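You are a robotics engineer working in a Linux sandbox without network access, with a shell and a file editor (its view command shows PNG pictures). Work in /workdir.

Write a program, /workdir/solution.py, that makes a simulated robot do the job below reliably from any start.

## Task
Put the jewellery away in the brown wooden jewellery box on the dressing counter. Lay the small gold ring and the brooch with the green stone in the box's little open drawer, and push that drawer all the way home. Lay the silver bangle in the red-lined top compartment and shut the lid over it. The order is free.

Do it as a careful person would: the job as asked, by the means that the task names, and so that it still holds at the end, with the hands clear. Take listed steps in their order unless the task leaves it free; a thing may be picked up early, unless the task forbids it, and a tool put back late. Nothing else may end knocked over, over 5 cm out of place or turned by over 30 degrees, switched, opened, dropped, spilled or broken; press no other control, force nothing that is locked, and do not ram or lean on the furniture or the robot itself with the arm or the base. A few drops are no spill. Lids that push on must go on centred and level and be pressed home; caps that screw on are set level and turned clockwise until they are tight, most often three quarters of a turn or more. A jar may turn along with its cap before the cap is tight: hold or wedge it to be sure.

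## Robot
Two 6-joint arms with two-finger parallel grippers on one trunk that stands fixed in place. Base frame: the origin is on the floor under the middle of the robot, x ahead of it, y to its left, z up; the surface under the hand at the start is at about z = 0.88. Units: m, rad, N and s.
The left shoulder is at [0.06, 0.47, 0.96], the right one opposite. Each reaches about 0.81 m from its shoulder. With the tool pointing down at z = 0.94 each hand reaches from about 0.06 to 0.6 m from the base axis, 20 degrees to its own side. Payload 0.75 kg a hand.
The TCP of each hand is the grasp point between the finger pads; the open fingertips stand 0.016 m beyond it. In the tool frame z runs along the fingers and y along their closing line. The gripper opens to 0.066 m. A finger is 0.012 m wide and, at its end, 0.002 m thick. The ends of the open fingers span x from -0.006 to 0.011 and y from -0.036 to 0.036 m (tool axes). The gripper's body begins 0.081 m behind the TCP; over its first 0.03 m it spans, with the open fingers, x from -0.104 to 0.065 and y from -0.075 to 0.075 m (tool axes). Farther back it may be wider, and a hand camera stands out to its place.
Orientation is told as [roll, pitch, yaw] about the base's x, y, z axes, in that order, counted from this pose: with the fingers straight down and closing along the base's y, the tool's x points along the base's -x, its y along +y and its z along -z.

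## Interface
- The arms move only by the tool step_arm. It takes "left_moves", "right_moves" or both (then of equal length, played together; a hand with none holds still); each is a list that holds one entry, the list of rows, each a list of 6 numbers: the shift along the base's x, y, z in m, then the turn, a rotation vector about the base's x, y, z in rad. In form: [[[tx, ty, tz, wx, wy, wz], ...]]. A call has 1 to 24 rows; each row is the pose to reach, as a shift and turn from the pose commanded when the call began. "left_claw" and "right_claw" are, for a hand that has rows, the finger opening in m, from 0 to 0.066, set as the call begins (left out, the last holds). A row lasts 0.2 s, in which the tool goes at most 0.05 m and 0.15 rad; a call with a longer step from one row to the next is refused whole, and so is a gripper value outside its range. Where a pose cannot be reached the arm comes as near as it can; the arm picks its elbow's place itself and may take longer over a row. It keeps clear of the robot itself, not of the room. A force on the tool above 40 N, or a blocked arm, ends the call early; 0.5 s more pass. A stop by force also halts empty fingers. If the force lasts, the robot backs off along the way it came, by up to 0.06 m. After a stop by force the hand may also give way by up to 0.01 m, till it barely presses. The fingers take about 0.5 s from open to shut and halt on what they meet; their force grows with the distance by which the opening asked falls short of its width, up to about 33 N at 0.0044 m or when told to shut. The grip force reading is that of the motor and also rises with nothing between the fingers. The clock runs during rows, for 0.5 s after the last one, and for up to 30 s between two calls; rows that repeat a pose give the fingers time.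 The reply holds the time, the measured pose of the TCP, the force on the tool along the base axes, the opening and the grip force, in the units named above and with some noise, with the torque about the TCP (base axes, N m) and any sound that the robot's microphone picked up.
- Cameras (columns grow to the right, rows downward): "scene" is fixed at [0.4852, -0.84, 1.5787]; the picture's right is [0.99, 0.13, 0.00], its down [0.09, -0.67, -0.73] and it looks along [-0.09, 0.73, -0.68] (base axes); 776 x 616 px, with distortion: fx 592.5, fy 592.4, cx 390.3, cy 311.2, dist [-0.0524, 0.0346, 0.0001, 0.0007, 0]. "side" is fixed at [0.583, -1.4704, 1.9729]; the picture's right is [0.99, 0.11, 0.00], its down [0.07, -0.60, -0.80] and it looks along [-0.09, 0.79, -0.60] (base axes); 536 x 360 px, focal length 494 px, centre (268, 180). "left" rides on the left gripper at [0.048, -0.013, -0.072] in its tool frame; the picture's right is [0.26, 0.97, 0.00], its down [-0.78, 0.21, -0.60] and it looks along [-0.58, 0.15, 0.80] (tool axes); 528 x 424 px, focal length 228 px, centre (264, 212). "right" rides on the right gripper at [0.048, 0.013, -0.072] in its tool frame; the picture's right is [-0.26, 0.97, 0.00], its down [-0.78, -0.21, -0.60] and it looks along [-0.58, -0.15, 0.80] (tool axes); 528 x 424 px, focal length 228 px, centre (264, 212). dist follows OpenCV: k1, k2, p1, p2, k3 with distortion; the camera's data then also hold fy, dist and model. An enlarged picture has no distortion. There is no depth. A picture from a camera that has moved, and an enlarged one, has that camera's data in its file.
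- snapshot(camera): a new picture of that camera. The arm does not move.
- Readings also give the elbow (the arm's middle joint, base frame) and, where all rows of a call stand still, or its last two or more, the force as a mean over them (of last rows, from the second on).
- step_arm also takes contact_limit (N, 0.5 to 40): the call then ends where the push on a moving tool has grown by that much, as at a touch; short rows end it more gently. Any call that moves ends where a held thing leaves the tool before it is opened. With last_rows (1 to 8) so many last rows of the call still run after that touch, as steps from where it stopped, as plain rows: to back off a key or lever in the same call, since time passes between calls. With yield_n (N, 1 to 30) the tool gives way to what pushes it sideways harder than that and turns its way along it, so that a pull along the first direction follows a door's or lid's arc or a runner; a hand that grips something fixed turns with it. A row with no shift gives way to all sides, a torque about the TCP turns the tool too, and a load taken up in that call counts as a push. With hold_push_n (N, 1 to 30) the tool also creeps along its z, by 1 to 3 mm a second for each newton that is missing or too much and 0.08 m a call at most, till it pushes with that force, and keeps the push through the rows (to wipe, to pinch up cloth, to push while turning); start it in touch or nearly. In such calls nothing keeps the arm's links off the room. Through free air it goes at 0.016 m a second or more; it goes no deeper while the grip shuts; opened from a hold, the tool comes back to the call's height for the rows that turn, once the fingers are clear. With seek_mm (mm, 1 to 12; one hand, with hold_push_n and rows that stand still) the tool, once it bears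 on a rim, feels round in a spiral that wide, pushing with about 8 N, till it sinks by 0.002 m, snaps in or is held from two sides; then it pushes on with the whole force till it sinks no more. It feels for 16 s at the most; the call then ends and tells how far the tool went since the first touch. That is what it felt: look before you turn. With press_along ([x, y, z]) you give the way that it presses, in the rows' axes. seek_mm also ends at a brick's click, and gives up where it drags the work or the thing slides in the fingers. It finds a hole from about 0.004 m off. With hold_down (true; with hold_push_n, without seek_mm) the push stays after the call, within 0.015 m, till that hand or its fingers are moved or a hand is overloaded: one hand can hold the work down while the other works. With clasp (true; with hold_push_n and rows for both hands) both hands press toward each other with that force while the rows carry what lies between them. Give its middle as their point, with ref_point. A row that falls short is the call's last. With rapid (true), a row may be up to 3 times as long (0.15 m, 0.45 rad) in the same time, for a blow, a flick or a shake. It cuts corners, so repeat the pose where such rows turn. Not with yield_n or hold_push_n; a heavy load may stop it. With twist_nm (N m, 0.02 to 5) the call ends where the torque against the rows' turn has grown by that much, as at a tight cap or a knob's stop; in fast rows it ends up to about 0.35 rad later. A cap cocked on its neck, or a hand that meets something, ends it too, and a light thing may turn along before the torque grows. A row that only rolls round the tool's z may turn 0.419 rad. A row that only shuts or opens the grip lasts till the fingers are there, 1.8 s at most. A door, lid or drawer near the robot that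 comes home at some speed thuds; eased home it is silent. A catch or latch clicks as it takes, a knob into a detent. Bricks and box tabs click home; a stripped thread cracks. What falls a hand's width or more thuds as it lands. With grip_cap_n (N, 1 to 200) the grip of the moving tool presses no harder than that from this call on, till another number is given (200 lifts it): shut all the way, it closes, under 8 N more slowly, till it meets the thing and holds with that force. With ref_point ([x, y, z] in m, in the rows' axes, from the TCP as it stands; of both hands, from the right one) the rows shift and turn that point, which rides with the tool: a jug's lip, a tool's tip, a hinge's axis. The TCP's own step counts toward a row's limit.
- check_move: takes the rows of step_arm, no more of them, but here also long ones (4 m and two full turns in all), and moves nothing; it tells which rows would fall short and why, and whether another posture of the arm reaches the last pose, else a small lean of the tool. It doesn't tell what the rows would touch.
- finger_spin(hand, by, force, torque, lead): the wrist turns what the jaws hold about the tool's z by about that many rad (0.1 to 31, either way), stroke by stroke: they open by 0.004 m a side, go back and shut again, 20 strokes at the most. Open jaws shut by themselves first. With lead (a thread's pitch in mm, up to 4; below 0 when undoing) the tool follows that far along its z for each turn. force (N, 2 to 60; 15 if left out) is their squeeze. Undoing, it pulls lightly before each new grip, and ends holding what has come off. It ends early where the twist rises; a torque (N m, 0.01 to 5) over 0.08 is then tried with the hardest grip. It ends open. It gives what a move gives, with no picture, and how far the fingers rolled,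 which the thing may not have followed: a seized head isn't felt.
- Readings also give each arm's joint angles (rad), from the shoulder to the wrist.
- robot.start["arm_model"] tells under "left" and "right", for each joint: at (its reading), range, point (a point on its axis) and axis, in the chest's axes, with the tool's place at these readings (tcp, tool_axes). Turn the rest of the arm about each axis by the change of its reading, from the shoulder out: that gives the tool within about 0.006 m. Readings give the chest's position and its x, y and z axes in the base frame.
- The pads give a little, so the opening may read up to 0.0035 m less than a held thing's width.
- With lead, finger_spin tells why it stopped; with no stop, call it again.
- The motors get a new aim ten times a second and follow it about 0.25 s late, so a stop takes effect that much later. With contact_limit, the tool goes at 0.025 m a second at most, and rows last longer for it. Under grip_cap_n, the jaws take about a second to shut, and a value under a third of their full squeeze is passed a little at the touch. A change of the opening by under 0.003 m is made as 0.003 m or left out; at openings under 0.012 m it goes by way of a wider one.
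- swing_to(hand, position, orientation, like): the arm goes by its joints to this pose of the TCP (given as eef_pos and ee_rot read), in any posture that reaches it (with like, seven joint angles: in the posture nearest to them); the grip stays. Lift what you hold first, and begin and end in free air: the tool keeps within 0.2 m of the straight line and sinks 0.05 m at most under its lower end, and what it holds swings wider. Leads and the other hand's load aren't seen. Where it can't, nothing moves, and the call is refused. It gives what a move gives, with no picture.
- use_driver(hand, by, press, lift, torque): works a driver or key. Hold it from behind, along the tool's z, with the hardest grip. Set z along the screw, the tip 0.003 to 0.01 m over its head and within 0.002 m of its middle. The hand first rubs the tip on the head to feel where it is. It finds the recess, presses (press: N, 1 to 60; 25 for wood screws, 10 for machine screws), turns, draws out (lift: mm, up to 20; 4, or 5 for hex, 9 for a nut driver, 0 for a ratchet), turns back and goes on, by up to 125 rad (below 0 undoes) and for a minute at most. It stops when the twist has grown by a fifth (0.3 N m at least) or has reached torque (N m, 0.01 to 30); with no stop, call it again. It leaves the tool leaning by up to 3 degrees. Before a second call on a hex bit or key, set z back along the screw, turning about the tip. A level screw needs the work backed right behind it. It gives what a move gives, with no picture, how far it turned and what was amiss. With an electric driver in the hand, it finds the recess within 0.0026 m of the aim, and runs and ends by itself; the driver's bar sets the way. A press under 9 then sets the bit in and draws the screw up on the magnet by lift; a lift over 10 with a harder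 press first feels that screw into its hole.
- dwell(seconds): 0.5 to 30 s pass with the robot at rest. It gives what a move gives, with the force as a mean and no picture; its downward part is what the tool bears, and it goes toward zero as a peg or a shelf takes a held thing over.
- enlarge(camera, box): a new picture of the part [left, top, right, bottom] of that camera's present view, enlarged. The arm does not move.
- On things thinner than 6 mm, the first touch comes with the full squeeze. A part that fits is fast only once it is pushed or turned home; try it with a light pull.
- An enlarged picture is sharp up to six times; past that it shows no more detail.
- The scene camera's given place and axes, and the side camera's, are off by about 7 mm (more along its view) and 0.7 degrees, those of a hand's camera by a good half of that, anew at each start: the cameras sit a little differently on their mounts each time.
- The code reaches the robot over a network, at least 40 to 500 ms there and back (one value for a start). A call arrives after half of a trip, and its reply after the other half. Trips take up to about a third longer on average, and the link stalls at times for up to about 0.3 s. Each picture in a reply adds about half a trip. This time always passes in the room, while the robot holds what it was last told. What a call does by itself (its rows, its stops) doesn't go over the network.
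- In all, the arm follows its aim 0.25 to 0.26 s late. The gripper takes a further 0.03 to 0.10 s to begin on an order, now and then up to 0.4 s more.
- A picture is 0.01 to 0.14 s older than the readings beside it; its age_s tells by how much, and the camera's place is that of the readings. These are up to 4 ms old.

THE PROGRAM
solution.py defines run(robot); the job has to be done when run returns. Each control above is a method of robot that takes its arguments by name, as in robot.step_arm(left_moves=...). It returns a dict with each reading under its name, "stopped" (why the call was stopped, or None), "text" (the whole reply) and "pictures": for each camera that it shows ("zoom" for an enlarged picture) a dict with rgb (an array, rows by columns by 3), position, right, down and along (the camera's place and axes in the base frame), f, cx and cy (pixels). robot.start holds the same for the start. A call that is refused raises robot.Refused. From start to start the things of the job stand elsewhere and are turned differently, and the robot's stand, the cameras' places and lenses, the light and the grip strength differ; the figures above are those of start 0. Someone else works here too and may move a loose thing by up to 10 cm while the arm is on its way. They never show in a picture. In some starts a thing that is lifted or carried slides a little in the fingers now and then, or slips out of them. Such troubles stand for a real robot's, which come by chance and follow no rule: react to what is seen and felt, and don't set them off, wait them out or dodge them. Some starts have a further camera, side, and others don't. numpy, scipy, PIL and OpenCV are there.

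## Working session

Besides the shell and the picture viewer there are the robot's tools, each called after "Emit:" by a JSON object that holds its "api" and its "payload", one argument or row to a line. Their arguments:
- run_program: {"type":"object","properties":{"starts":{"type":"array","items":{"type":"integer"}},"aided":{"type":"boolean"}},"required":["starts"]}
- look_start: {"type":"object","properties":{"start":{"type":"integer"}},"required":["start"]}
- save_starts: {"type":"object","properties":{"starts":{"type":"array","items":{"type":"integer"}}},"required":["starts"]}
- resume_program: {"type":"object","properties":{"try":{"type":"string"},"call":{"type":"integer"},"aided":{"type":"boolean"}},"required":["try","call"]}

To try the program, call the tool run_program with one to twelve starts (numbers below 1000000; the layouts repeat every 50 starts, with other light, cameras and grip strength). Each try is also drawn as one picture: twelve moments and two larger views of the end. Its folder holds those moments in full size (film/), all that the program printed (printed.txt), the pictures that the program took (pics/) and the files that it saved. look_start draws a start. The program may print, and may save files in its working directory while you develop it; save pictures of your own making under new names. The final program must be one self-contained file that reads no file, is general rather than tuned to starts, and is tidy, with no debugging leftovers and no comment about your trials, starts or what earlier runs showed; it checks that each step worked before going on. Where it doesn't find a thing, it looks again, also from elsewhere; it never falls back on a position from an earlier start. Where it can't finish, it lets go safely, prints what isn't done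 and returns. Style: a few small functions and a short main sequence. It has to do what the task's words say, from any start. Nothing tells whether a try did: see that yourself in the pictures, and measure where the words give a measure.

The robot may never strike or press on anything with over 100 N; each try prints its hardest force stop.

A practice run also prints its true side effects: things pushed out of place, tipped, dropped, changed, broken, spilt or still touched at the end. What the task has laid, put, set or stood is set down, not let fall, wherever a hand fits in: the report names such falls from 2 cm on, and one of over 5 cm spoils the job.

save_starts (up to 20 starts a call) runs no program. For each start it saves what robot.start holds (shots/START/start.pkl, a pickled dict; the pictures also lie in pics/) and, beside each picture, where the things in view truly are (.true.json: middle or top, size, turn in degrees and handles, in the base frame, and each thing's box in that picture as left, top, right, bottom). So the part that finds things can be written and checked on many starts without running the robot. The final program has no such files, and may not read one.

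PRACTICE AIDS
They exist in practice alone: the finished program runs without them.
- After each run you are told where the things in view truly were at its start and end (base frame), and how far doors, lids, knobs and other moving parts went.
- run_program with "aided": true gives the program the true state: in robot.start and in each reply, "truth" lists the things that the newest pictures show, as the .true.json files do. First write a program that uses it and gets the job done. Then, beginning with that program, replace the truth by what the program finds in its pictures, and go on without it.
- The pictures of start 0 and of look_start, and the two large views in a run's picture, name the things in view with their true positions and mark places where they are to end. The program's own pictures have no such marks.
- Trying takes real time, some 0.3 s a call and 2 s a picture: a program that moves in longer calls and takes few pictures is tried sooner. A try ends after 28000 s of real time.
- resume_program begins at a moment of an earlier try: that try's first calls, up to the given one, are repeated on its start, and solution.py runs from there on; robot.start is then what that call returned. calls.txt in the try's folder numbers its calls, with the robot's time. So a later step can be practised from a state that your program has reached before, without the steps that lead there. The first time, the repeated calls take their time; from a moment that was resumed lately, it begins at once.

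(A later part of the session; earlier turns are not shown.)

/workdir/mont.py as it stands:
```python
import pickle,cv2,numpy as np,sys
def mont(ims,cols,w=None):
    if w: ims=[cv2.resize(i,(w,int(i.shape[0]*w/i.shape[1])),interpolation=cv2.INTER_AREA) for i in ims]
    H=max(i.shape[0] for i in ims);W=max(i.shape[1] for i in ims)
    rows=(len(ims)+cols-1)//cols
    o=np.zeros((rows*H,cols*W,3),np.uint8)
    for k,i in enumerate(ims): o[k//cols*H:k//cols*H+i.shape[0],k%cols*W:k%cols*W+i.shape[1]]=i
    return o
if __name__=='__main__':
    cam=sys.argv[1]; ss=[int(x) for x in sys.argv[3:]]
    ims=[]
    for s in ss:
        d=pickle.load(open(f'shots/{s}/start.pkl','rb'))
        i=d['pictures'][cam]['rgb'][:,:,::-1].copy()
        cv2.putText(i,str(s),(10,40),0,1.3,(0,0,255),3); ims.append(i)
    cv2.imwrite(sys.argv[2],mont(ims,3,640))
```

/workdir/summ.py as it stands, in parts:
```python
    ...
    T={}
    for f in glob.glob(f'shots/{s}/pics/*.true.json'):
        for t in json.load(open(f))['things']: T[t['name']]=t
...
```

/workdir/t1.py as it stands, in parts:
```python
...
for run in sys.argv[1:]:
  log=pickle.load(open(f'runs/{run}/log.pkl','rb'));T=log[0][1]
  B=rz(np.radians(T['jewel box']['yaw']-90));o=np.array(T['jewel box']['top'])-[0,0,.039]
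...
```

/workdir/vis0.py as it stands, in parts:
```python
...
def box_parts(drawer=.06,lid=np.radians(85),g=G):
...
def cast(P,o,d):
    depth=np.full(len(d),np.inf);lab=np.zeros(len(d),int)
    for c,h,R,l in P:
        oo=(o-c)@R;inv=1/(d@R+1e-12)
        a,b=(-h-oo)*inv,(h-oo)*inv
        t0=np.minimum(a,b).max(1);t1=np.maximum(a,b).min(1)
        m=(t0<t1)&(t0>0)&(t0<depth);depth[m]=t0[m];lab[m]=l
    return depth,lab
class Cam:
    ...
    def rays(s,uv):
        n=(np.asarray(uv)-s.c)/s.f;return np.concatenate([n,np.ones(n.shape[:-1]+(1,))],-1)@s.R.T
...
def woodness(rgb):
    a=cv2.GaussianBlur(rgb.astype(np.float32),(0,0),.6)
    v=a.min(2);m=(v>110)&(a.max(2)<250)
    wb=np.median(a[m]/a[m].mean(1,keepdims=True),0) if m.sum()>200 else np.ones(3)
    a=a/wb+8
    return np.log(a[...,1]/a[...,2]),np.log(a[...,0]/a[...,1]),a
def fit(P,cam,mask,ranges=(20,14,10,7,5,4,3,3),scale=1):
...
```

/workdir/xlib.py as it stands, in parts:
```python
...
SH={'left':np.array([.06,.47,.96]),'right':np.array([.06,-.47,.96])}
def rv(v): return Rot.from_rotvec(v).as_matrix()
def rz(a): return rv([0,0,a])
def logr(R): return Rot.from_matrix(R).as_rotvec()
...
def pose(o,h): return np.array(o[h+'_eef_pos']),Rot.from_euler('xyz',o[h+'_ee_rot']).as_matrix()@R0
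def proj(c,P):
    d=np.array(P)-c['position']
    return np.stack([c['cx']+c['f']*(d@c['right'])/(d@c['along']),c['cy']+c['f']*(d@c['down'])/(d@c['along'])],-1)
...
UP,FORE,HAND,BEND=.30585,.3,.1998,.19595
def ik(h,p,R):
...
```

Emit:
{"api": "run_program", "payload": {
  "starts": [0]
}}

```text
start 0: the program ran to its end; ended at 44 s after 48 calls; force stops 1, the hardest at 52 N; side effects: none; picture: runs/005_start0/film.png
truly, at the start (base frame, m): ring middle [0.575, -0.395, 0.887], turned 180.0 degrees; jewel box drawer top [0.35, -0.015, 0.891], turned -46.0 degrees; brooch middle [0.552, -0.357, 0.887], turned -160.0 degrees; jewellery box drawer middle [0.35, -0.015, 0.895], slid to 0.06 (shut 0.0, open 0.06); bangle middle [0.56, -0.46, 0.888], turned 180.0 degrees; jewel box top [0.396, 0.03, 0.919], turned -46.0 degrees; jewellery box lid middle [0.43, 0.063, 1.0], turned to 85.0 degrees (shut 0.0, open 85.0); gel brush middle [0.522, -0.18, 0.888], turned -178.0 degrees; heated roller middle [0.57, 0.46, 0.91], turned 180.0 degrees; jewellery box middle [0.396, 0.03, 0.914], turned -46.0 degrees; nail tip card middle [0.568, -0.14, 0.885], turned -90.0 degrees; nail gel pot middle [0.59, -0.235, 0.891], turned 180.0 degrees; heated roller set switch middle [0.624, 0.451, 0.9], slid to -0.0 (shut 0.0, open 0.012); straightener arm middle [0.635, 0.59, 0.926], turned to -0.0 degrees (shut 0.0, open 8.0); heated roller middle [0.673, 0.467, 0.95], turned 180.0 degrees; heated roller middle [0.673, 0.415, 0.95], turned 180.0 degrees
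truly, at the end (base frame, m): ring middle [0.575, -0.395, 0.887], turned 180.0 degrees; jewel box drawer top [0.35, -0.015, 0.891], turned -46.0 degrees; brooch middle [0.552, -0.357, 0.887], turned -160.0 degrees; jewellery box drawer middle [0.35, -0.015, 0.895], slid to 0.06 (shut 0.0, open 0.06); bangle middle [0.56, -0.46, 0.888], turned 180.0 degrees; jewel box top [0.396, 0.03, 0.919], turned -46.0 degrees; jewellery box lid middle [0.43, 0.063, 1.0], turned to 85.0 degrees (shut 0.0, open 85.0); trinket dish middle [0.56, -0.415, 0.887], turned -90.0 degrees; ultrasonic start button middle [0.633, -0.435, 0.918], slid to -0.0 (shut 0.0, open 0.003); gel brush middle [0.522, -0.18, 0.888], turned -178.0 degrees; nail gel pot middle [0.59, -0.235, 0.891], turned 180.0 degrees; rinse bowl middle [0.568, -0.645, 0.91], turned 180.0 degrees; ultrasonic cleaner middle [0.7, -0.415, 0.935], turned -90.0 degrees; ultrasonic cleaner lid middle [0.705, -0.415, 0.993], turned to -0.0 degrees (shut 0.0, open 105.0); nail tip card middle [0.568, -0.14, 0.885], turned -90.0 degrees; nail lamp button middle [0.69, -0.22, 0.969], slid to -0.0 (shut 0.0, open 0.003)
truly, parts that move: jewellery box drawer slides from 0 (shut) to 60 (open) mm: 60 at the start, 60 to 60 on the way, 60 at the end; jewellery box lid turns from 0 (shut) to 85 (open) degrees: 85 at the start, 85 to 85 on the way, 85 at the end; heated roller set switch slides from 0 (shut) to 12 (open) mm: -0 at the start, -0 to -0 on the way, -0 at the end; straightener arm turns from 0 (shut) to 8 (open) degrees: -0 at the start, -0 to -0 on the way, -0 at the end; ultrasonic start button slides from 0 (shut) to 3 (open) mm: -0 at the start, -0 to -0 on the way, -0 at the end; ultrasonic cleaner lid turns from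 0 (shut) to 105 (open) degrees: -0 at the start, -0 to -0 on the way, -0 at the end; water flosser dial turns from 0 (shut) to 120 (open) degrees: 0 at the start, 0 to 0 on the way, 0 at the end; toothpaste pump pump slides from 0 (shut) to 12 (open) mm: -0 at the start, -0 to -0 on the way, -0 at the end
0.066 0.066 0.1
0.04 0.04 0.0
0.02 0.02 0.1
0 0.0 26.2
0.926 [ 397.7 -402.   925.9] [0.7 0.5 0.2] [9.1, 2.4, 3.7]
0.922 [ 398.3 -401.9  924.9] [0.7 0.1 0.1] [5.3, 0.4, 5.9]
0.918 [ 398.6 -401.6  923.8] [ 0.8 -0.5  0.2] [2.2, -1.2, 6.7]
0.914 [ 398.4 -401.7  920.5] [ 0.8 -0.5  0.2] [2.1, 1.1, 7.9]
0.91 [ 399.1 -401.7  916.4] [ 0.8 -0.5  0.2] [1.7, 0.8, 7.5]
0.906 [ 398.5 -401.6  912.3] [ 0.8 -0.5  0.2] [1.8, 1.5, 7.5]
0.902 [ 398.8 -401.9  908. ] [ 0.9 -0.5  0.3] [1.1, 1.6, 6.5]
0.898 [ 398.6 -402.3  902.7] [ 0.7 -0.4  0.2] [2.2, 0.2, 6.8]
0.894 [ 398.8 -402.5  900.1] [ 0.8 -0.7  0.3] [1.9, -0.4, 15.3]
0.89 [ 398.9 -402.7  899.9] [ 0.9 -1.1  0.2] [-4.3, -2.7, 24.6]
0.886 [ 399.1 -402.8  899.8] [ 0.8 -1.4  0.2] [-10.2, -4.2, 31.5]
STOPPED stopped in row 1 (right hand): the force on the tool passed its limit at 52 N (the readings are from after the stop); the commanded pose is now the measured one
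0.9007 [ 399.7 -403.9  900.7] [ 0.8 -1.8  0.3] [0.0, -1.7, 2.1]
0.8967 [ 399.3 -403.4  900.3] [ 0.2 -0.8 -0.3] [-10.6, -3.0, 1.1]
0.8927 [ 399.5 -403.3  900. ] [ 0.2 -0.8 -0.3] [-13.7, -3.6, 15.3]
0.8967 [ 399.4 -403.3  900.2] [ 0.2 -0.8 -0.2] [-13.9, -4.2, 4.9]
0.9007 [ 398.2 -403.1  900.3] [ 0.  -0.2 -0.2] [-8.8, -3.5, -2.2]
0.9047 [ 396.7 -403.8  900.2] [-0.1  0.5 -0.2] [-6.9, -0.2, -5.8]
0.9087 [ 396.9 -403.6  902.1] [-0.1  1.  -0.2] [-4.1, 0.4, -8.1]
0.9127 [ 395.7 -404.6  903.3] [-0.   1.6 -0.1] [0.0, 0.2, -11.1]
0.9167 [ 396.  -405.1  907.1] [-0.1  1.6 -0.1] [0.7, -1.1, -10.4]
0.9207 [ 397.  -404.   911.4] [-0.1  1.6 -0.3] [0.7, -0.9, -10.4]
0.9247 [ 397.  -403.9  915.4] [-0.1  1.6 -0.1] [1.1, -1.2, -10.4]
STOPPED stopped in row 3 (right hand): the force on the tool changed by as much as was asked; the commanded pose now lies on the row's line, as far along as the tool got
clock: 42.1
left_eef_pos: [0.3001, 0.4703, 1.1579]
left_ee_r stopped in row 3 (right hand): the force on the tool changed by as much as was asked; the commanded pose now lies on the row's line, as far along as the tool got [0.4006, -0.4032, 0.9344] [4.9, -0.4, 0.7]
[0.4016, -0.4028, 0.934] [7.3, -0.4, 2.8]
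```

```bash
cd /workdir; r=$(ls -d runs/* | tail -1); cat $r/printed.txt; python3 - $r <<'E'
import sys,pickle,cv2,numpy as np
from mont import mont
from xlib import *
log=pickle.load(open(sys.argv[1]+'/log.pkl','rb'))
ims=[]
for e in log:
    if e[0]!='zoom':continue
    c=e[2];name,w,(p,R)=e[3]
    ax=R[:,0] if name=='y' else R[:,1]
    u,v=np.meshgrid(np.arange(-.12,.12,.0004),np.arange(-.25,.03,.0004))
    uv=proj(c,p+u[...,None]*ax+v[...,None]*R[:,2]).astype(np.float32)
    im=cv2.remap(c['rgb'][:,:,::-1],uv[...,0],uv[...,1],cv2.INTER_LINEAR)
    im=(255*(im/255.)**.5).astype(np.uint8)
    for k in range(0,600,50): cv2.line(im,(k,0),(k,700),(0,0,255) if k==300 else (255,150,0),1); cv2.putText(im,str(int(k*.4-120)),(k+2,12),0,.4,(0,0,255))
    for k in range(25,700,50): cv2.line(im,(0,k),(600,k),(0,0,255) if k==625 else (255,150,0),1); cv2.putText(im,str(int(k*.4-250)),(2,k-2),0,.4,(0,0,255))
    ims.append(im)
cv2.imwrite('v/a.png',mont(ims,3))
cv2.imwrite('v/b.png',mont([(255*(e[5]['rgb'][:,:,::-1]/255.)**.6).astype(np.uint8) for e in log if e[0]=='pic'][1::2],2))
E
```

```text
0.066 0.066 0.1
0.04 0.04 0.0
0.02 0.02 0.1
0 0.0 26.2
0.926 [ 397.7 -402.   925.9] [0.7 0.5 0.2] [9.1, 2.4, 3.7]
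0.922 [ 398.3 -401.9  924.9] [0.7 0.1 0.1] [5.3, 0.4, 5.9]
0.918 [ 398.6 -401.6  923.8] [ 0.8 -0.5  0.2] [2.2, -1.2, 6.7]
0.914 [ 398.4 -401.7  920.5] [ 0.8 -0.5  0.2] [2.1, 1.1, 7.9]
0.91 [ 399.1 -401.7  916.4] [ 0.8 -0.5  0.2] [1.7, 0.8, 7.5]
0.906 [ 398.5 -401.6  912.3] [ 0.8 -0.5  0.2] [1.8, 1.5, 7.5]
0.902 [ 398.8 -401.9  908. ] [ 0.9 -0.5  0.3] [1.1, 1.6, 6.5]
0.898 [ 398.6 -402.3  902.7] [ 0.7 -0.4  0.2] [2.2, 0.2, 6.8]
0.894 [ 398.8 -402.5  900.1] [ 0.8 -0.7  0.3] [1.9, -0.4, 15.3]
0.89 [ 398.9 -402.7  899.9] [ 0.9 -1.1  0.2] [-4.3, -2.7, 24.6]
0.886 [ 399.1 -402.8  899.8] [ 0.8 -1.4  0.2] [-10.2, -4.2, 31.5]
STOPPED stopped in row 1 (right hand): the force on the tool passed its limit at 52 N (the readings are from after the stop); the commanded pose is now the measured one
0.9007 [ 399.7 -403.9  900.7] [ 0.8 -1.8  0.3] [0.0, -1.7, 2.1]
0.8967 [ 399.3 -403.4  900.3] [ 0.2 -0.8 -0.3] [-10.6, -3.0, 1.1]
0.8927 [ 399.5 -403.3  900. ] [ 0.2 -0.8 -0.3] [-13.7, -3.6, 15.3]
0.8967 [ 399.4 -403.3  900.2] [ 0.2 -0.8 -0.2] [-13.9, -4.2, 4.9]
0.9007 [ 398.2 -403.1  900.3] [ 0.  -0.2 -0.2] [-8.8, -3.5, -2.2]
0.9047 [ 396.7 -403.8  900.2] [-0.1  0.5 -0.2] [-6.9, -0.2, -5.8]
0.9087 [ 396.9 -403.6  902.1] [-0.1  1.  -0.2] [-4.1, 0.4, -8.1]
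0.9127 [ 395.7 -404.6  903.3] [-0.   1.6 -0.1] [0.0, 0.2, -11.1]
0.9167 [ 396.  -405.1  907.1] [-0.1  1.6 -0.1] [0.7, -1.1, -10.4]
0.9207 [ 397.  -404.   911.4] [-0.1  1.6 -0.3] [0.7, -0.9, -10.4]
0.9247 [ 397.  -403.9  915.4] [-0.1  1.6 -0.1] [1.1, -1.2, -10.4]
STOPPED stopped in row 3 (right hand): the force on the tool changed by as much as was asked; the commanded pose now lies on the row's line, as far along as the tool got
clock: 42.1
left_eef_pos: [0.3001, 0.4703, 1.1579]
left_ee_r stopped in row 3 (right hand): the force on the tool changed by as much as was asked; the commanded pose now lies on the row's line, as far along as the tool got [0.4006, -0.4032, 0.9344] [4.9, -0.4, 0.7]
[0.4016, -0.4028, 0.934] [7.3, -0.4, 2.8]
```

View /workdir/v/a.png

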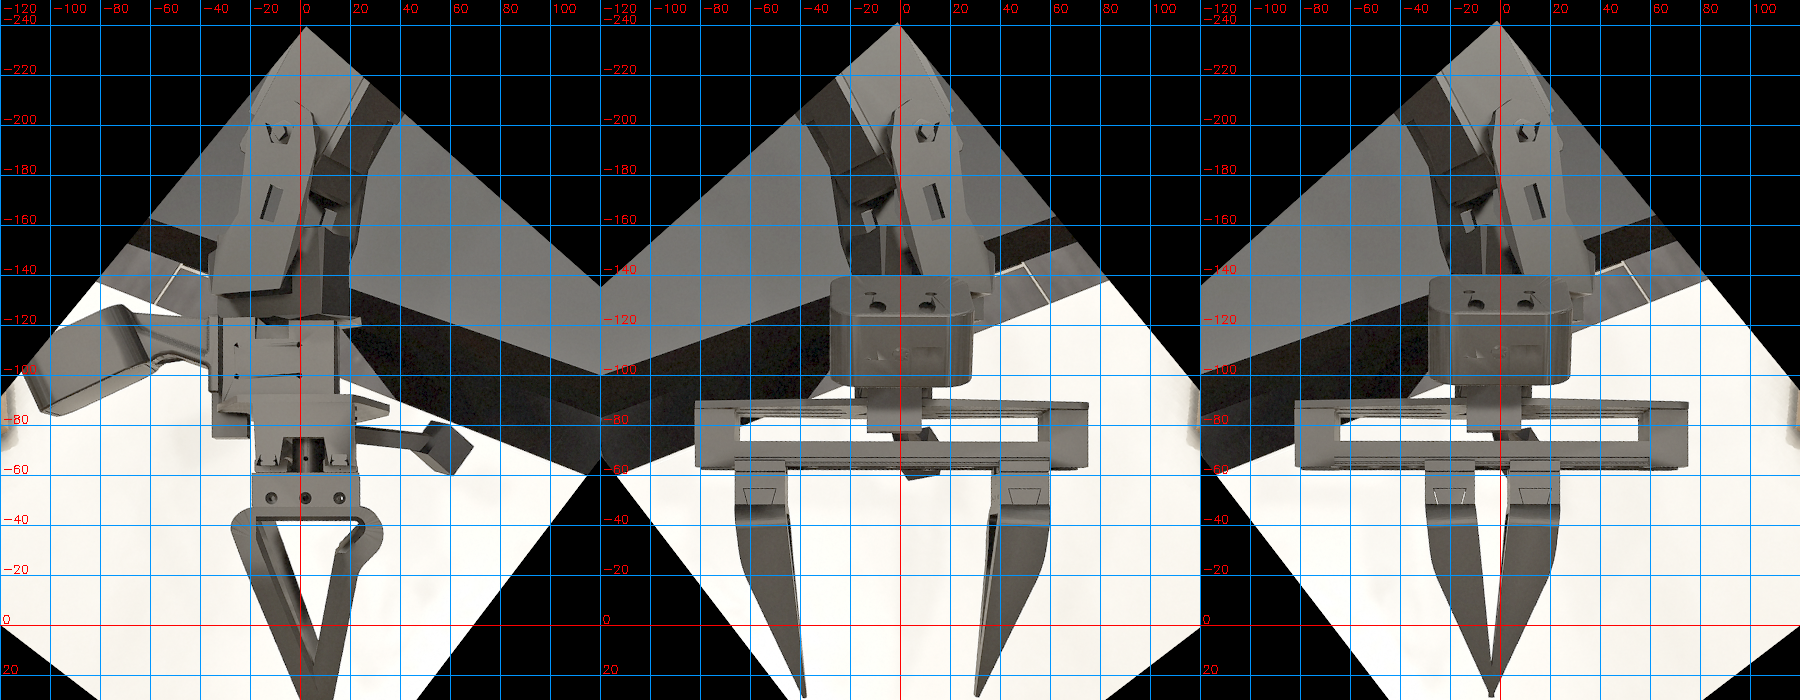

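View /workdir/v/b.png

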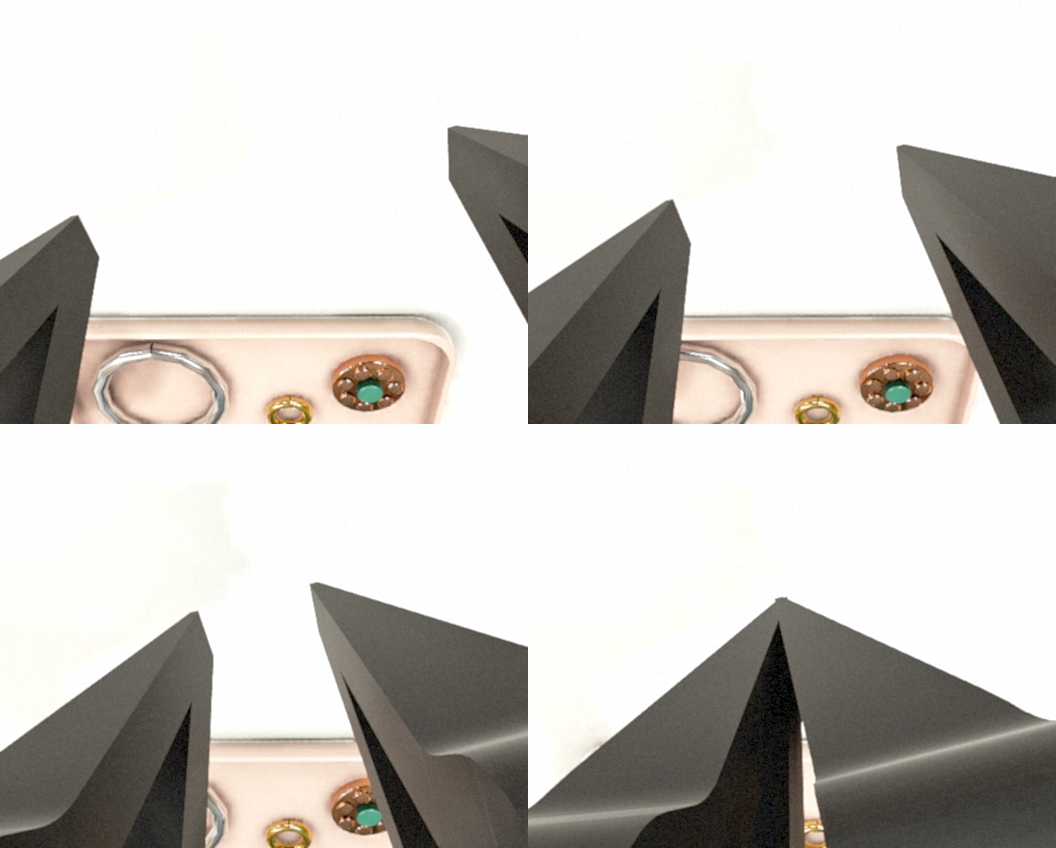

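```bash
cd /workdir
cat > t2.py <<'E'
import pickle,numpy as np,cv2
from vis0 import *
from xlib import pose
from scipy.optimize import least_squares
np.set_printoptions(precision=2,suppress=True,linewidth=150)
log=pickle.load(open('runs/005_start0/log.pkl','rb'))
pics=[e for e in log if e[0]=='pic']
def toolcam(c,o,h):
    cam=Cam(c);p,R=pose(o,h);cam.p=(cam.p-p)@R;cam.R=R.T@cam.R;return cam
for s in range(3):
    d=pickle.load(open(f'shots/{s}/start.pkl','rb'))
    for h in('left','right'):
        c=toolcam(d['pictures'][h],d,h);print(h,c.p*1e3,np.round(c.R.T,4).tolist())
cam=toolcam(pics[1][5],pics[1][4],'right');print(cam.f,cam.c)
# hand-picked: per opening: left A(outer top), left B, right A(inner), right B, points along silhouettes
obs={.066:dict(lA=(77,215),lB=(98,258),rA=(448,128),rB=(450,180)),.04:dict(lA=(144,199),lB=(162,244),rA=(369,147),rB=(374,195)),.02:dict(lA=(197,187),lB=(213,232),rA=(311,161),rB=(320,209))}
for k,sg in(('lA',-1),('lB',-1),('rA',1),('rB',1)):
    r=least_squares(lambda x:np.concatenate([cam.proj(x+[0,sg*w/2,0])-obs[w][k] for w in obs]),[0,0,.016]);print(k,r.x*1e3,r.fun)
E
python3 t2.py
```

```text
left [ 48.19 -12.5  -72.96] [[0.2569, 0.9664, -0.0013], [-0.7756, 0.2053, -0.5969], [-0.5766, 0.1543, 0.8023]]
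right [ 48.73  12.49 -72.85] [[-0.2572, 0.9663, -0.002], [-0.7749, -0.2075, -0.5971], [-0.5774, -0.1521, 0.8022]]
left [ 48.24 -12.64 -72.98] [[0.2571, 0.9664, 0.0012], [-0.7754, 0.207, -0.5966], [-0.5768, 0.1525, 0.8025]]
right [ 49.16  12.25 -72.88] [[-0.2553, 0.9669, 0.0006], [-0.776, -0.2046, -0.5966], [-0.5767, -0.1528, 0.8026]]
left [ 49.02 -12.64 -72.9 ] [[0.2578, 0.9662, 0.0], [-0.7747, 0.2067, -0.5976], [-0.5774, 0.1541, 0.8018]]
right [ 47.44  12.29 -72.8 ] [[-0.2548, 0.967, -0.0], [-0.7761, -0.2045, -0.5965], [-0.5768, -0.152, 0.8026]]
548.2 [240.  264.8]
lA [ 5.7   3.34 13.22] [ 0.15  0.21 -0.15  0.26  0.01 -0.46]
lB [-3.73  3.53 12.33] [-0.03  0.09  0.03 -0.32 -0.01  0.22]
rA [ 5.33  3.71 13.38] [-0.05  0.15  0.19 -0.04 -0.15 -0.12]
rB [-4.15  3.5  12.91] [-0.43 -0.67  0.92  1.11 -0.49 -0.43]
```

```bash
cd /workdir; cat > t2.py <<'E'
import pickle,numpy as np,cv2
from vis0 import *
from scipy.optimize import least_squares
np.set_printoptions(precision=2,suppress=True,linewidth=150)
log=pickle.load(open('runs/005_start0/log.pkl','rb'))
pics=[e for e in log if e[0]=='pic']
def toolcam(c,h):
    cam=Cam(c);s=1 if h=='left' else -1
    cam.p=np.array([.0483,-s*.0125,-.0729]);cam.R=Rot.from_matrix(np.array([[s*.2564,.9666,0],[-.7754,s*.2057,-.597],[-.577,s*.153,.8023]]).T).as_matrix();return cam
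def segs(g,w):
    xa,xb,ta,xc,yc,xd,yd=g; out=[]
    for s in(-1,1):
        P=lambda x,y,z:np.array([x,s*(y+w/2),z])
        out+=[(P(xa,0,.0155),P(xb,0,.0155)),(P(xb,0,.0155),P(xc,yc,-.010)),(P(xa,ta,.0155),P(xd,yd,-.005))]
    return out
def measure(cam,S,r):
    L=cv2.GaussianBlur(cam.rgb.astype(np.float32).mean(2),(0,0),.5);X=[];U=[];N=[]
    for k,(a,b) in enumerate(S):
        P=a+(b-a)*np.linspace(.15,.85 if k%3==0 else 1,14)[:,None];uv=cam.proj(P);t=uv[-1]-uv[0];n=np.array([t[1],-t[0]])/np.linalg.norm(t)
        if (cam.proj(np.mean([S[k//3*3+1][1],S[k//3*3+2][1]],0))-uv.mean(0))@n>0:n=-n
        s=np.arange(-r,r+.1,.25);pts=uv[:,None]+s[:,None]*n-.5
        g=gaussian_filter1d(map_coordinates(L,[pts[...,1],pts[...,0]],order=1,mode='nearest'),3,order=1,axis=1)
        j=g.argmax(1)
        for i in range(14):
            if g[i,j[i]]>4 and (uv[i]>5).all() and uv[i,0]<523 and uv[i,1]<419: X.append((k,np.linspace(.15,.85 if k%3==0 else 1,14)[i]));U.append(uv[i]+s[j[i]]*n);N.append(n)
    return X,np.array(U),np.array(N)
def resid(cam,S,M):
    X,U,N=M;P=np.array([S[k][0]+(S[k][1]-S[k][0])*t for k,t in X]);return ((cam.proj(P)-U)*N).sum(1)
g=np.array([.0077,-.0018,.001,-.012,.0027,.013,.011]);m=np.array([.0022,-.0035,.0025])
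data=[(pics[i][5],pics[i][6]) for i in(1,3,5)]
def C(c,h,m): cam=toolcam(c,h);cam.p=cam.p+m;return cam
for r in(25,15,8,4,4):
    Ms=[measure(C(c,'right',m),segs(g,w),r) for c,w in data]
    f=lambda x:np.concatenate([resid(C(c,'right',x[6:]),segs(np.r_[.0077,x[:6]],w),M) for (c,w),M in zip(data,Ms)])
    o=least_squares(f,np.r_[g[1:],m],loss='soft_l1',x_scale=.001);g=np.r_[.0077,o.x[:6]];m=o.x[6:];print(g*1e3,m*1e3,np.median(abs(o.fun)),len(o.fun))
al={'left':[],'right':[]}
for s in range(40):
    d=pickle.load(open(f'shots/{s}/start.pkl','rb'))
    for h in al:
        m=np.zeros(3);c=d['pictures'][h];S=segs(g,.066)
        for r in(22,14,8,4,3):
            M=measure(C(c,h,m),S,r)
            if len(M[0])<20:break
            o=least_squares(lambda x:resid(C(c,h,x),S,M),m,loss='soft_l1',x_scale=.001);m=o.x
        al[h].append(np.r_[m*1e3,np.median(abs(o.fun)),len(M[0])])
for h in al:
    a=np.array(al[h]);print(h,np.median(a,0),a.mean(0),a.std(0));print(a[:8])
E
python3 t2.py
```

```text
[  7.7   -2.06   1.64 -10.88   2.3   12.09   9.86] [ 2.76 -3.26  2.38] 0.20497791745275798 238
[  7.7   -2.09   1.53 -10.75   2.29  12.05  10.2 ] [ 2.78 -3.25  2.37] 0.24089035930938035 241
[  7.7   -2.06   1.6  -10.71   2.3   12.12  10.17] [ 2.82 -3.25  2.38] 0.24805966282427325 241
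[  7.7   -2.08   1.54 -10.74   2.3   12.07  10.22] [ 2.79 -3.25  2.38] 0.24523612053282076 241
[  7.7   -2.09   1.54 -10.73   2.3   12.08  10.19] [ 2.79 -3.25  2.38] 0.24778233266189698 241
left [ 0.04 -0.21 -0.7   0.24 78.  ] [ 0.49 -0.01 -1.66  0.22 75.03] [ 3.26  2.56  4.83  0.16 10.39]
[[-1.04  0.52 -1.46  0.23 81.  ]
 [-1.75  1.54 -0.59  0.24 57.  ]
 [ 2.41 -2.3  -3.61  0.25 84.  ]
 [-3.51 -0.92  1.17  0.25 83.  ]
 [-1.   -2.   -3.79  0.   58.  ]
 [ 0.5   2.04  0.87  0.24 77.  ]
 [ 2.39 -1.61 -5.76  0.02 81.  ]
 [ 0.04 -2.65 -3.02  0.25 81.  ]]
right [ 1.14  0.28 -0.29  0.25 82.  ] [ 0.11  0.44 -0.37  0.25 80.6 ] [3.52 2.73 3.72 0.15 4.79]
[[ 2.71 -3.29  3.13  0.23 82.  ]
 [ 2.79 -0.03  3.08  0.24 81.  ]
 [ 1.66  2.61 -2.04  0.25 84.  ]
 [-5.64  0.15 -0.62  0.25 84.  ]
 [-2.79 -2.15  3.89  0.01 82.  ]
 [-0.98 -0.29 -4.07  0.13 74.  ]
 [-1.52  1.05 -7.69  0.24 84.  ]
 [ 3.29  0.86 -2.16  0.25 83.  ]]
```

```bash
cd /workdir; cat > t3.py <<'E'
import pickle,sys,time
from vis0 import *
from xlib import pose,logr,rz,ik,SH,UP,FORE,HAND,BEND
from scipy.optimize import least_squares
src=open('t2.py').read(); exec(src[src.index('def toolcam'):src.index('g=np.array')])
np.set_printoptions(precision=1,suppress=True,linewidth=150)
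g=np.array([7.7,-2.09,1.54,-10.73,2.3,12.08,10.19])/1e3
def C(c,h,m): cam=toolcam(c,h);cam.p=cam.p+m;return cam
def mount(c,h):
    m=np.zeros(3);S=segs(g,.066)
    for r in(22,14,8,4,3):
        M=measure(C(c,h,m),S,r);m=least_squares(lambda x:resid(C(c,h,x),S,M),m,loss='soft_l1',x_scale=.001).x
    return m
def fk(h,q):
    A=rz(q[0])@rv([0,q[1]+BEND,0]);e=SH[h]+A@[0,0,UP];F=A@rv([0,q[2]-BEND-np.pi/2,0]);w=e+F@[FORE,0,0]
    R=F@Rot.from_euler('XYX',q[3:]).as_matrix()@np.array([[0,0,-1],[0,1,0],[1,0,0.]]).T
    return w+HAND*R[:,2],R
for run in sys.argv[1:]:
  log=pickle.load(open(f'runs/{run}/log.pkl','rb'));T=log[0][1]
  B=rz(np.radians(T['jewel box']['yaw']-90));o=np.array(T['jewel box']['top'])-[0,0,.039]
  for h in('left','right'):
    m=mount(log[0][2]['pictures'][h],h);D=[]
    for e in log:
        if e[0]!='pic' or e[1]!=h:continue
        cam=Cam(e[5]);tc=toolcam(e[5],h);R=cam.R@tc.R.T;p=cam.p-R@tc.p
        cam.p=(cam.p+R@m-o)@B;cam.R=B.T@cam.R
        mask=cv2.dilate(cv2.morphologyEx((cam.rgb.max(2)<28).astype(np.uint8),cv2.MORPH_OPEN,np.ones((9,9))),np.ones((9,9)))
        X,uv,res,n=fit(box_parts(),cam,mask,(30,20,14,10,7,5,4,3,3));k=abs(res)<1
        if k.sum()<140 or len(res)<200:continue
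        R1=B@cam.R@tc.R.T;p1=o+B@cam.p-R1@(tc.p+m)
        D.append((ik(h,p,R),X[k],uv[k],n[k],cam,tc,p1,R1,p,R))
    if not D: continue
    def model(x,q,mode):
        p,R=fk(h,q+x[:6])
        if mode==1: p=fk(h,q)[0]
        return p+x[6:9],R
    for mode in(0,1):
        def f(x):
            r=[]
            for q,X,uv,n,cam,tc,*_ in D:
                p,R=model(x,q,mode);c=Cam.__new__(Cam);c.f,c.c=cam.f,cam.c;c.p=p+R@(tc.p+m);c.R=R@rv(x[9:12])@tc.R
                r.append(((c.proj(o+X@B.T)-uv)*n).sum(1))
            return np.r_[np.concatenate(r),x[:6]/.01,x[6:9]/.001,x[9:]/.0005]
        r=least_squares(f,np.zeros(12),loss='cauchy',f_scale=2.,x_scale=.01);x=r.x
        print(run,h,mode,'off',np.degrees(x[:6]),'sh',x[6:9]*1e3,'mr',np.degrees(x[9:]),'med px',np.median(abs(r.fun)).round(2))
        if mode==0:
          for q,X,uv,n,cam,tc,p1,R1,p0,R0_ in D:
            p,R=model(x,q,mode);print('    tcp err',(p1-p0)*1e3,' res',(p1-p)*1e3,np.degrees(logr(R1@R.T)))
E
python3 t3.py 004_start11 004_start8
```

```text
004_start11 left 0 off [-0.  -0.5 -0.   0.8  1.5  7.3] sh [ 4.4 -1.6 -0.9] mr [ 0.3  0.2 -1.7] med px 0.38
    tcp err [-2.4  9.7 -1.1]  res [-5.1  4.2 -3.9] [-1.1 -0.9  2.4]
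    tcp err [2.7 7.7 0.9]  res [-0.3  2.4 -1.4] [-0.5  0.2  1.6]
    tcp err [2.7 7.8 0.7]  res [-0.2  2.3 -1.3] [-0.4  0.3  1.6]
    tcp err [-1.8 10.3  0.4]  res [-4.6  4.9 -2.4] [-1.1 -0.7  2.4]
    tcp err [10.6  0.8  8.4]  res [ 7.6 -4.6  6.5] [1.2 2.7 0.9]
    tcp err [5.2 1.9 1.6]  res [ 2.  -2.8  0.8] [-0.1  1.1  1.3]
    tcp err [4.3 1.9 1.4]  res [ 1.  -2.3  0.8] [-0.3  1.1  1.2]
    tcp err [7.3 4.7 2.3]  res [ 4.5 -0.7  0.4] [0.2 1.2 1.3]
    tcp err [4.7 2.3 0.8]  res [ 1.6 -2.4 -0.1] [0.1 0.9 1.3]
004_start11 left 1 off [-0.1  0.4  0.4  0.8  0.1  6.8] sh [2.9 5.4 1.8] mr [ 0.3  0.2 -1.3] med px 0.43
004_start11 right 0 off [ 0.6 -1.2 -0.1 -1.5  4.7 -0.1] sh [17.3  8.1 -7.1] mr [-0.1  0.  -0. ] med px 0.42
    tcp err [-63.9 -38.2  56. ]  res [-71.5 -29.4  53.1] [ 3.8 -8.5 -1.5]
    tcp err [-48.8 -43.5   7.6]  res [-57.3 -34.4   6.7] [ 6.2 -8.3 -2.2]
    tcp err [-66.8 -35.5  57.9]  res [-74.5 -26.8  54.8] [ 3.6 -9.1 -1.9]
    tcp err [ 6.2 -9.1  0.2]  res [-1.4 -1.   0. ] [ 0.3 -0.2 -0.3]
    tcp err [12.6 -7.6 -0.3]  res [ 4.2 -1.3  3.2] [-0.1  0.9  0.5]
    tcp err [10.1 -5.1 -2.4]  res [ 1.5 -0.1  1.9] [-0.4  0.5  0.2]
    tcp err [ 5.5 -7.9 -1.6]  res [-2.3  0.3 -1.1] [-0.  -0.8  0.2]
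    tcp err [ 8.2 -5.1 -3.7]  res [-0.3  1.3 -0.2] [-0.3 -0.2  0.2]
004_start11 right 1 off [ 0.8  3.1  0.4 -1.5  0.3 -2.9] sh [ 9.6 -6.  -1.4] mr [-0.5 -0.1  3. ] med px 0.58
004_start8 left 0 off [-1.3  0.1 -0.2  6.2 -1.8  0.7] sh [-14.  -7.  -1.] mr [-0.1  0.1 -0. ] med px 0.31
    tcp err [-1.7 -6.8  1.1]  res [-2.3  0.5  0.1] [ 0.2 -0.6  0.2]
    tcp err [ 0.5 -6.1  1.3]  res [-0.8  1.  -0.3] [ 0.1 -0.2 -0. ]
    tcp err [ 0.5 -5.1  0.5]  res [-1.2  1.6 -1.2] [-0.3 -0.3 -0. ]
    tcp err [-1.9 -7.   0.8]  res [-2.4  0.5 -0.4] [ 0.1 -0.6  0.2]
    tcp err [-2.3 -9.   2.6]  res [-1.6 -1.2 -0.7] [ 0.3 -0.3  0.3]
    tcp err [ -4.4 -10.    4.7]  res [-0.6 -1.2 -0.1] [0.2 0.  0.1]
    tcp err [ -6.6 -11.    4.9]  res [ 0.1 -1.1 -0.4] [0.2 0.1 0.1]
    tcp err [ -9.9 -14.1   9.1]  res [-9.2 -6.4  6.2] [ 2.1 -1.9  1.6]
    tcp err [ -4.3 -10.8   6.1]  res [-0.4 -2.1  1.5] [ 0.4 -0.2  0.1]
004_start8 left 1 off [ -1.   15.4   0.1   7.2 -17.1   1.2] sh [-2.9 -9.5  3.6] mr [ 0.4  0.  -2.5] med px 0.53
004_start8 right 0 off [-0.3 -0.5  0.3  2.1  1.5  3.5] sh [10.7 -7.5  0.4] mr [ 0.3  0.4 -0. ] med px 0.39
    tcp err [  0.4 -14.3   3. ]  res [-2.8 -2.1  0.1] [-0.2 -0.9  0. ]
    tcp err [  0.8 -13.6   1.2]  res [-1.9 -1.7 -1.1] [-0.1 -0.7 -0.1]
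    tcp err [  0.9 -14.6   0.3]  res [-1.7 -2.6 -1.6] [ 0.  -0.7 -0. ]
    tcp err [  0.4 -13.7   3.1]  res [-2.9 -1.6  0.1] [-0.2 -1.  -0.1]
    tcp err [  2.1 -11.5   4.5]  res [-1.   0.4  2.7] [-0.6 -0.9 -0.3]
    tcp err [  6.4 -10.4   7.3]  res [1.6 1.3 7.8] [-0.9 -0.5  0.1]
    tcp err [ 0.5 -7.3  2.8]  res [-2.6  4.6  1.4] [-1.5  0.1 -0.6]
    tcp err [ 3.3 -7.7  0.8]  res [-0.8  4.1  1. ] [-0.8  0.3 -0. ]
004_start8 right 1 off [-0.3  0.8  0.8  2.  -0.6  3.2] sh [  2.5 -12.7   1.4] mr [0.3 0.4 0. ] med px 0.46
```

```bash
cd /workdir
cat > t4.py <<'E'
import pickle,json,glob
from vis0 import *
from xlib import rz
from mont import mont
np.set_printoptions(precision=2,suppress=True,linewidth=170)
def load(s):
    d=pickle.load(open(f'shots/{s}/start.pkl','rb'));T={}
    for f in glob.glob(f'shots/{s}/pics/*.true.json'):
        for t in json.load(open(f))['things']: T[t['name']]=t
    return d,T
if __name__=='__main__':
  ims=[]
  for s in range(40):
    d,T=load(s);c=d['pictures']['scene'];cam=Cam(c)
    K=np.array([[c['f'],0,c['cx']-.5],[0,c['fy'],c['cy']-.5],[0,0,1]]);cam.rgb=cv2.undistort(c['rgb'],K,c['dist'])
    ctr=np.array(T['ring']['centre'])+[-.015,-.02,0]
    y,x=np.meshgrid(np.arange(.11,-.11,-.001),np.arange(.08,-.08,-.001))
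    uv=(cam.proj(ctr+np.dstack([x,y,0*x]))-.5).astype(np.float32)
    im=cv2.remap(cam.rgb,uv[...,0],uv[...,1],cv2.INTER_CUBIC)[:,:,::-1].copy();cv2.putText(im,str(s),(3,155),0,.5,(255,0,0),2);ims.append(im)
    if s%3 or 'jewel box' not in T: continue
    B=rz(np.radians(T['jewel box']['yaw']-90));o=np.array(T['jewel box']['top'])-[0,0,.039]
    H,W=cam.rgb.shape[:2];g=np.dstack(np.meshgrid(np.arange(W)+.5,np.arange(H)+.5)).reshape(-1,2)
    lab=cast(box_parts(),(cam.p-o)@B,cam.rays(g)@B)[1].reshape(H,W)
    gb,rg,a=woodness(cam.rgb)
    out=[]
    for l in(1,2):
        m=cv2.erode((lab==l).astype(np.uint8),np.ones((11,11)))>0
        out+=[np.percentile(v[m],[10,50,90]) if m.any() else None for v in(gb,rg)]+[np.percentile(a[m].max(1),[10,50,90]).round() if m.any() else None]
    print(s,*out)
  cv2.imwrite('v/a.png',mont(ims,8))
E
python3 t4.py
```

```text
0 [0.3  0.43 0.54] [0.22 0.32 0.38] [ 75. 124. 184.] [-0.08 -0.06 -0.03] [0.45 0.49 0.52] [ 80. 117. 140.]
3 [0.38 0.46 0.56] [0.29 0.35 0.41] [ 61. 100. 121.] [-0.08 -0.07 -0.05] [0.46 0.5  0.53] [ 89. 115. 128.]
6 [0.11 0.31 0.48] [0.15 0.26 0.35] [ 84. 137. 216.] [-0.23 -0.19  0.17] [0.47 0.79 0.89] [ 80. 104. 119.]
9 [0.27 0.33 0.43] [0.24 0.29 0.36] [ 76. 118. 158.] [-0.17 -0.15 -0.13] [0.55 0.6  0.65] [ 89. 106. 111.]
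12 [0.01 0.36 0.55] [0.05 0.36 0.5 ] [ 28.  74. 177.] [-0.17 -0.13  0.14] [0.42 0.56 0.63] [20. 65. 92.]
15 [0.23 0.39 0.53] [0.23 0.33 0.43] [ 44.  97. 148.] [-0.14 -0.12  0.03] [0.63 0.7  0.76] [ 79.  97. 103.]
18 [0.04 0.45 0.64] [0.01 0.3  0.4 ] [ 42.  83. 127.] [-0.09 -0.    0.07] [0.01 0.93 1.03] [31. 55. 96.]
21 [0.22 0.36 0.45] [0.21 0.31 0.39] [ 50.  80. 131.] [-0.22 -0.17 -0.1 ] [0.66 0.81 0.95] [30. 49. 81.]
24 [0.23 0.49 0.68] [0.22 0.39 0.47] [ 26.  76. 132.] [-0.13 -0.09 -0.05] [0.68 0.78 0.83] [54. 66. 75.]
27 [0.17 0.32 0.43] [0.21 0.29 0.39] [ 40.  95. 123.] [-0.19 -0.15 -0.1 ] [0.66 0.81 0.91] [40. 57. 87.]
30 [0.2  0.29 0.54] [0.17 0.25 0.44] [ 44. 109. 178.] [-0.22 -0.1   0.01] [0.33 1.01 1.15] [13. 34. 55.]
33 [0.15 0.27 0.41] [0.17 0.25 0.33] [ 77. 115. 156.] [-0.21 -0.13  0.3 ] [0.43 0.91 1.03] [25. 39. 54.]
36 [0.2  0.37 0.61] [0.17 0.29 0.43] [ 29.  96. 141.] [-0.1  -0.    0.09] [0.15 0.73 0.99] [11. 22. 29.]
39 [0.07 0.38 0.55] [0.11 0.3  0.42] [ 60. 106. 186.] [-0.12 -0.08  0.33] [0.44 0.65 0.81] [18. 39. 90.]
```

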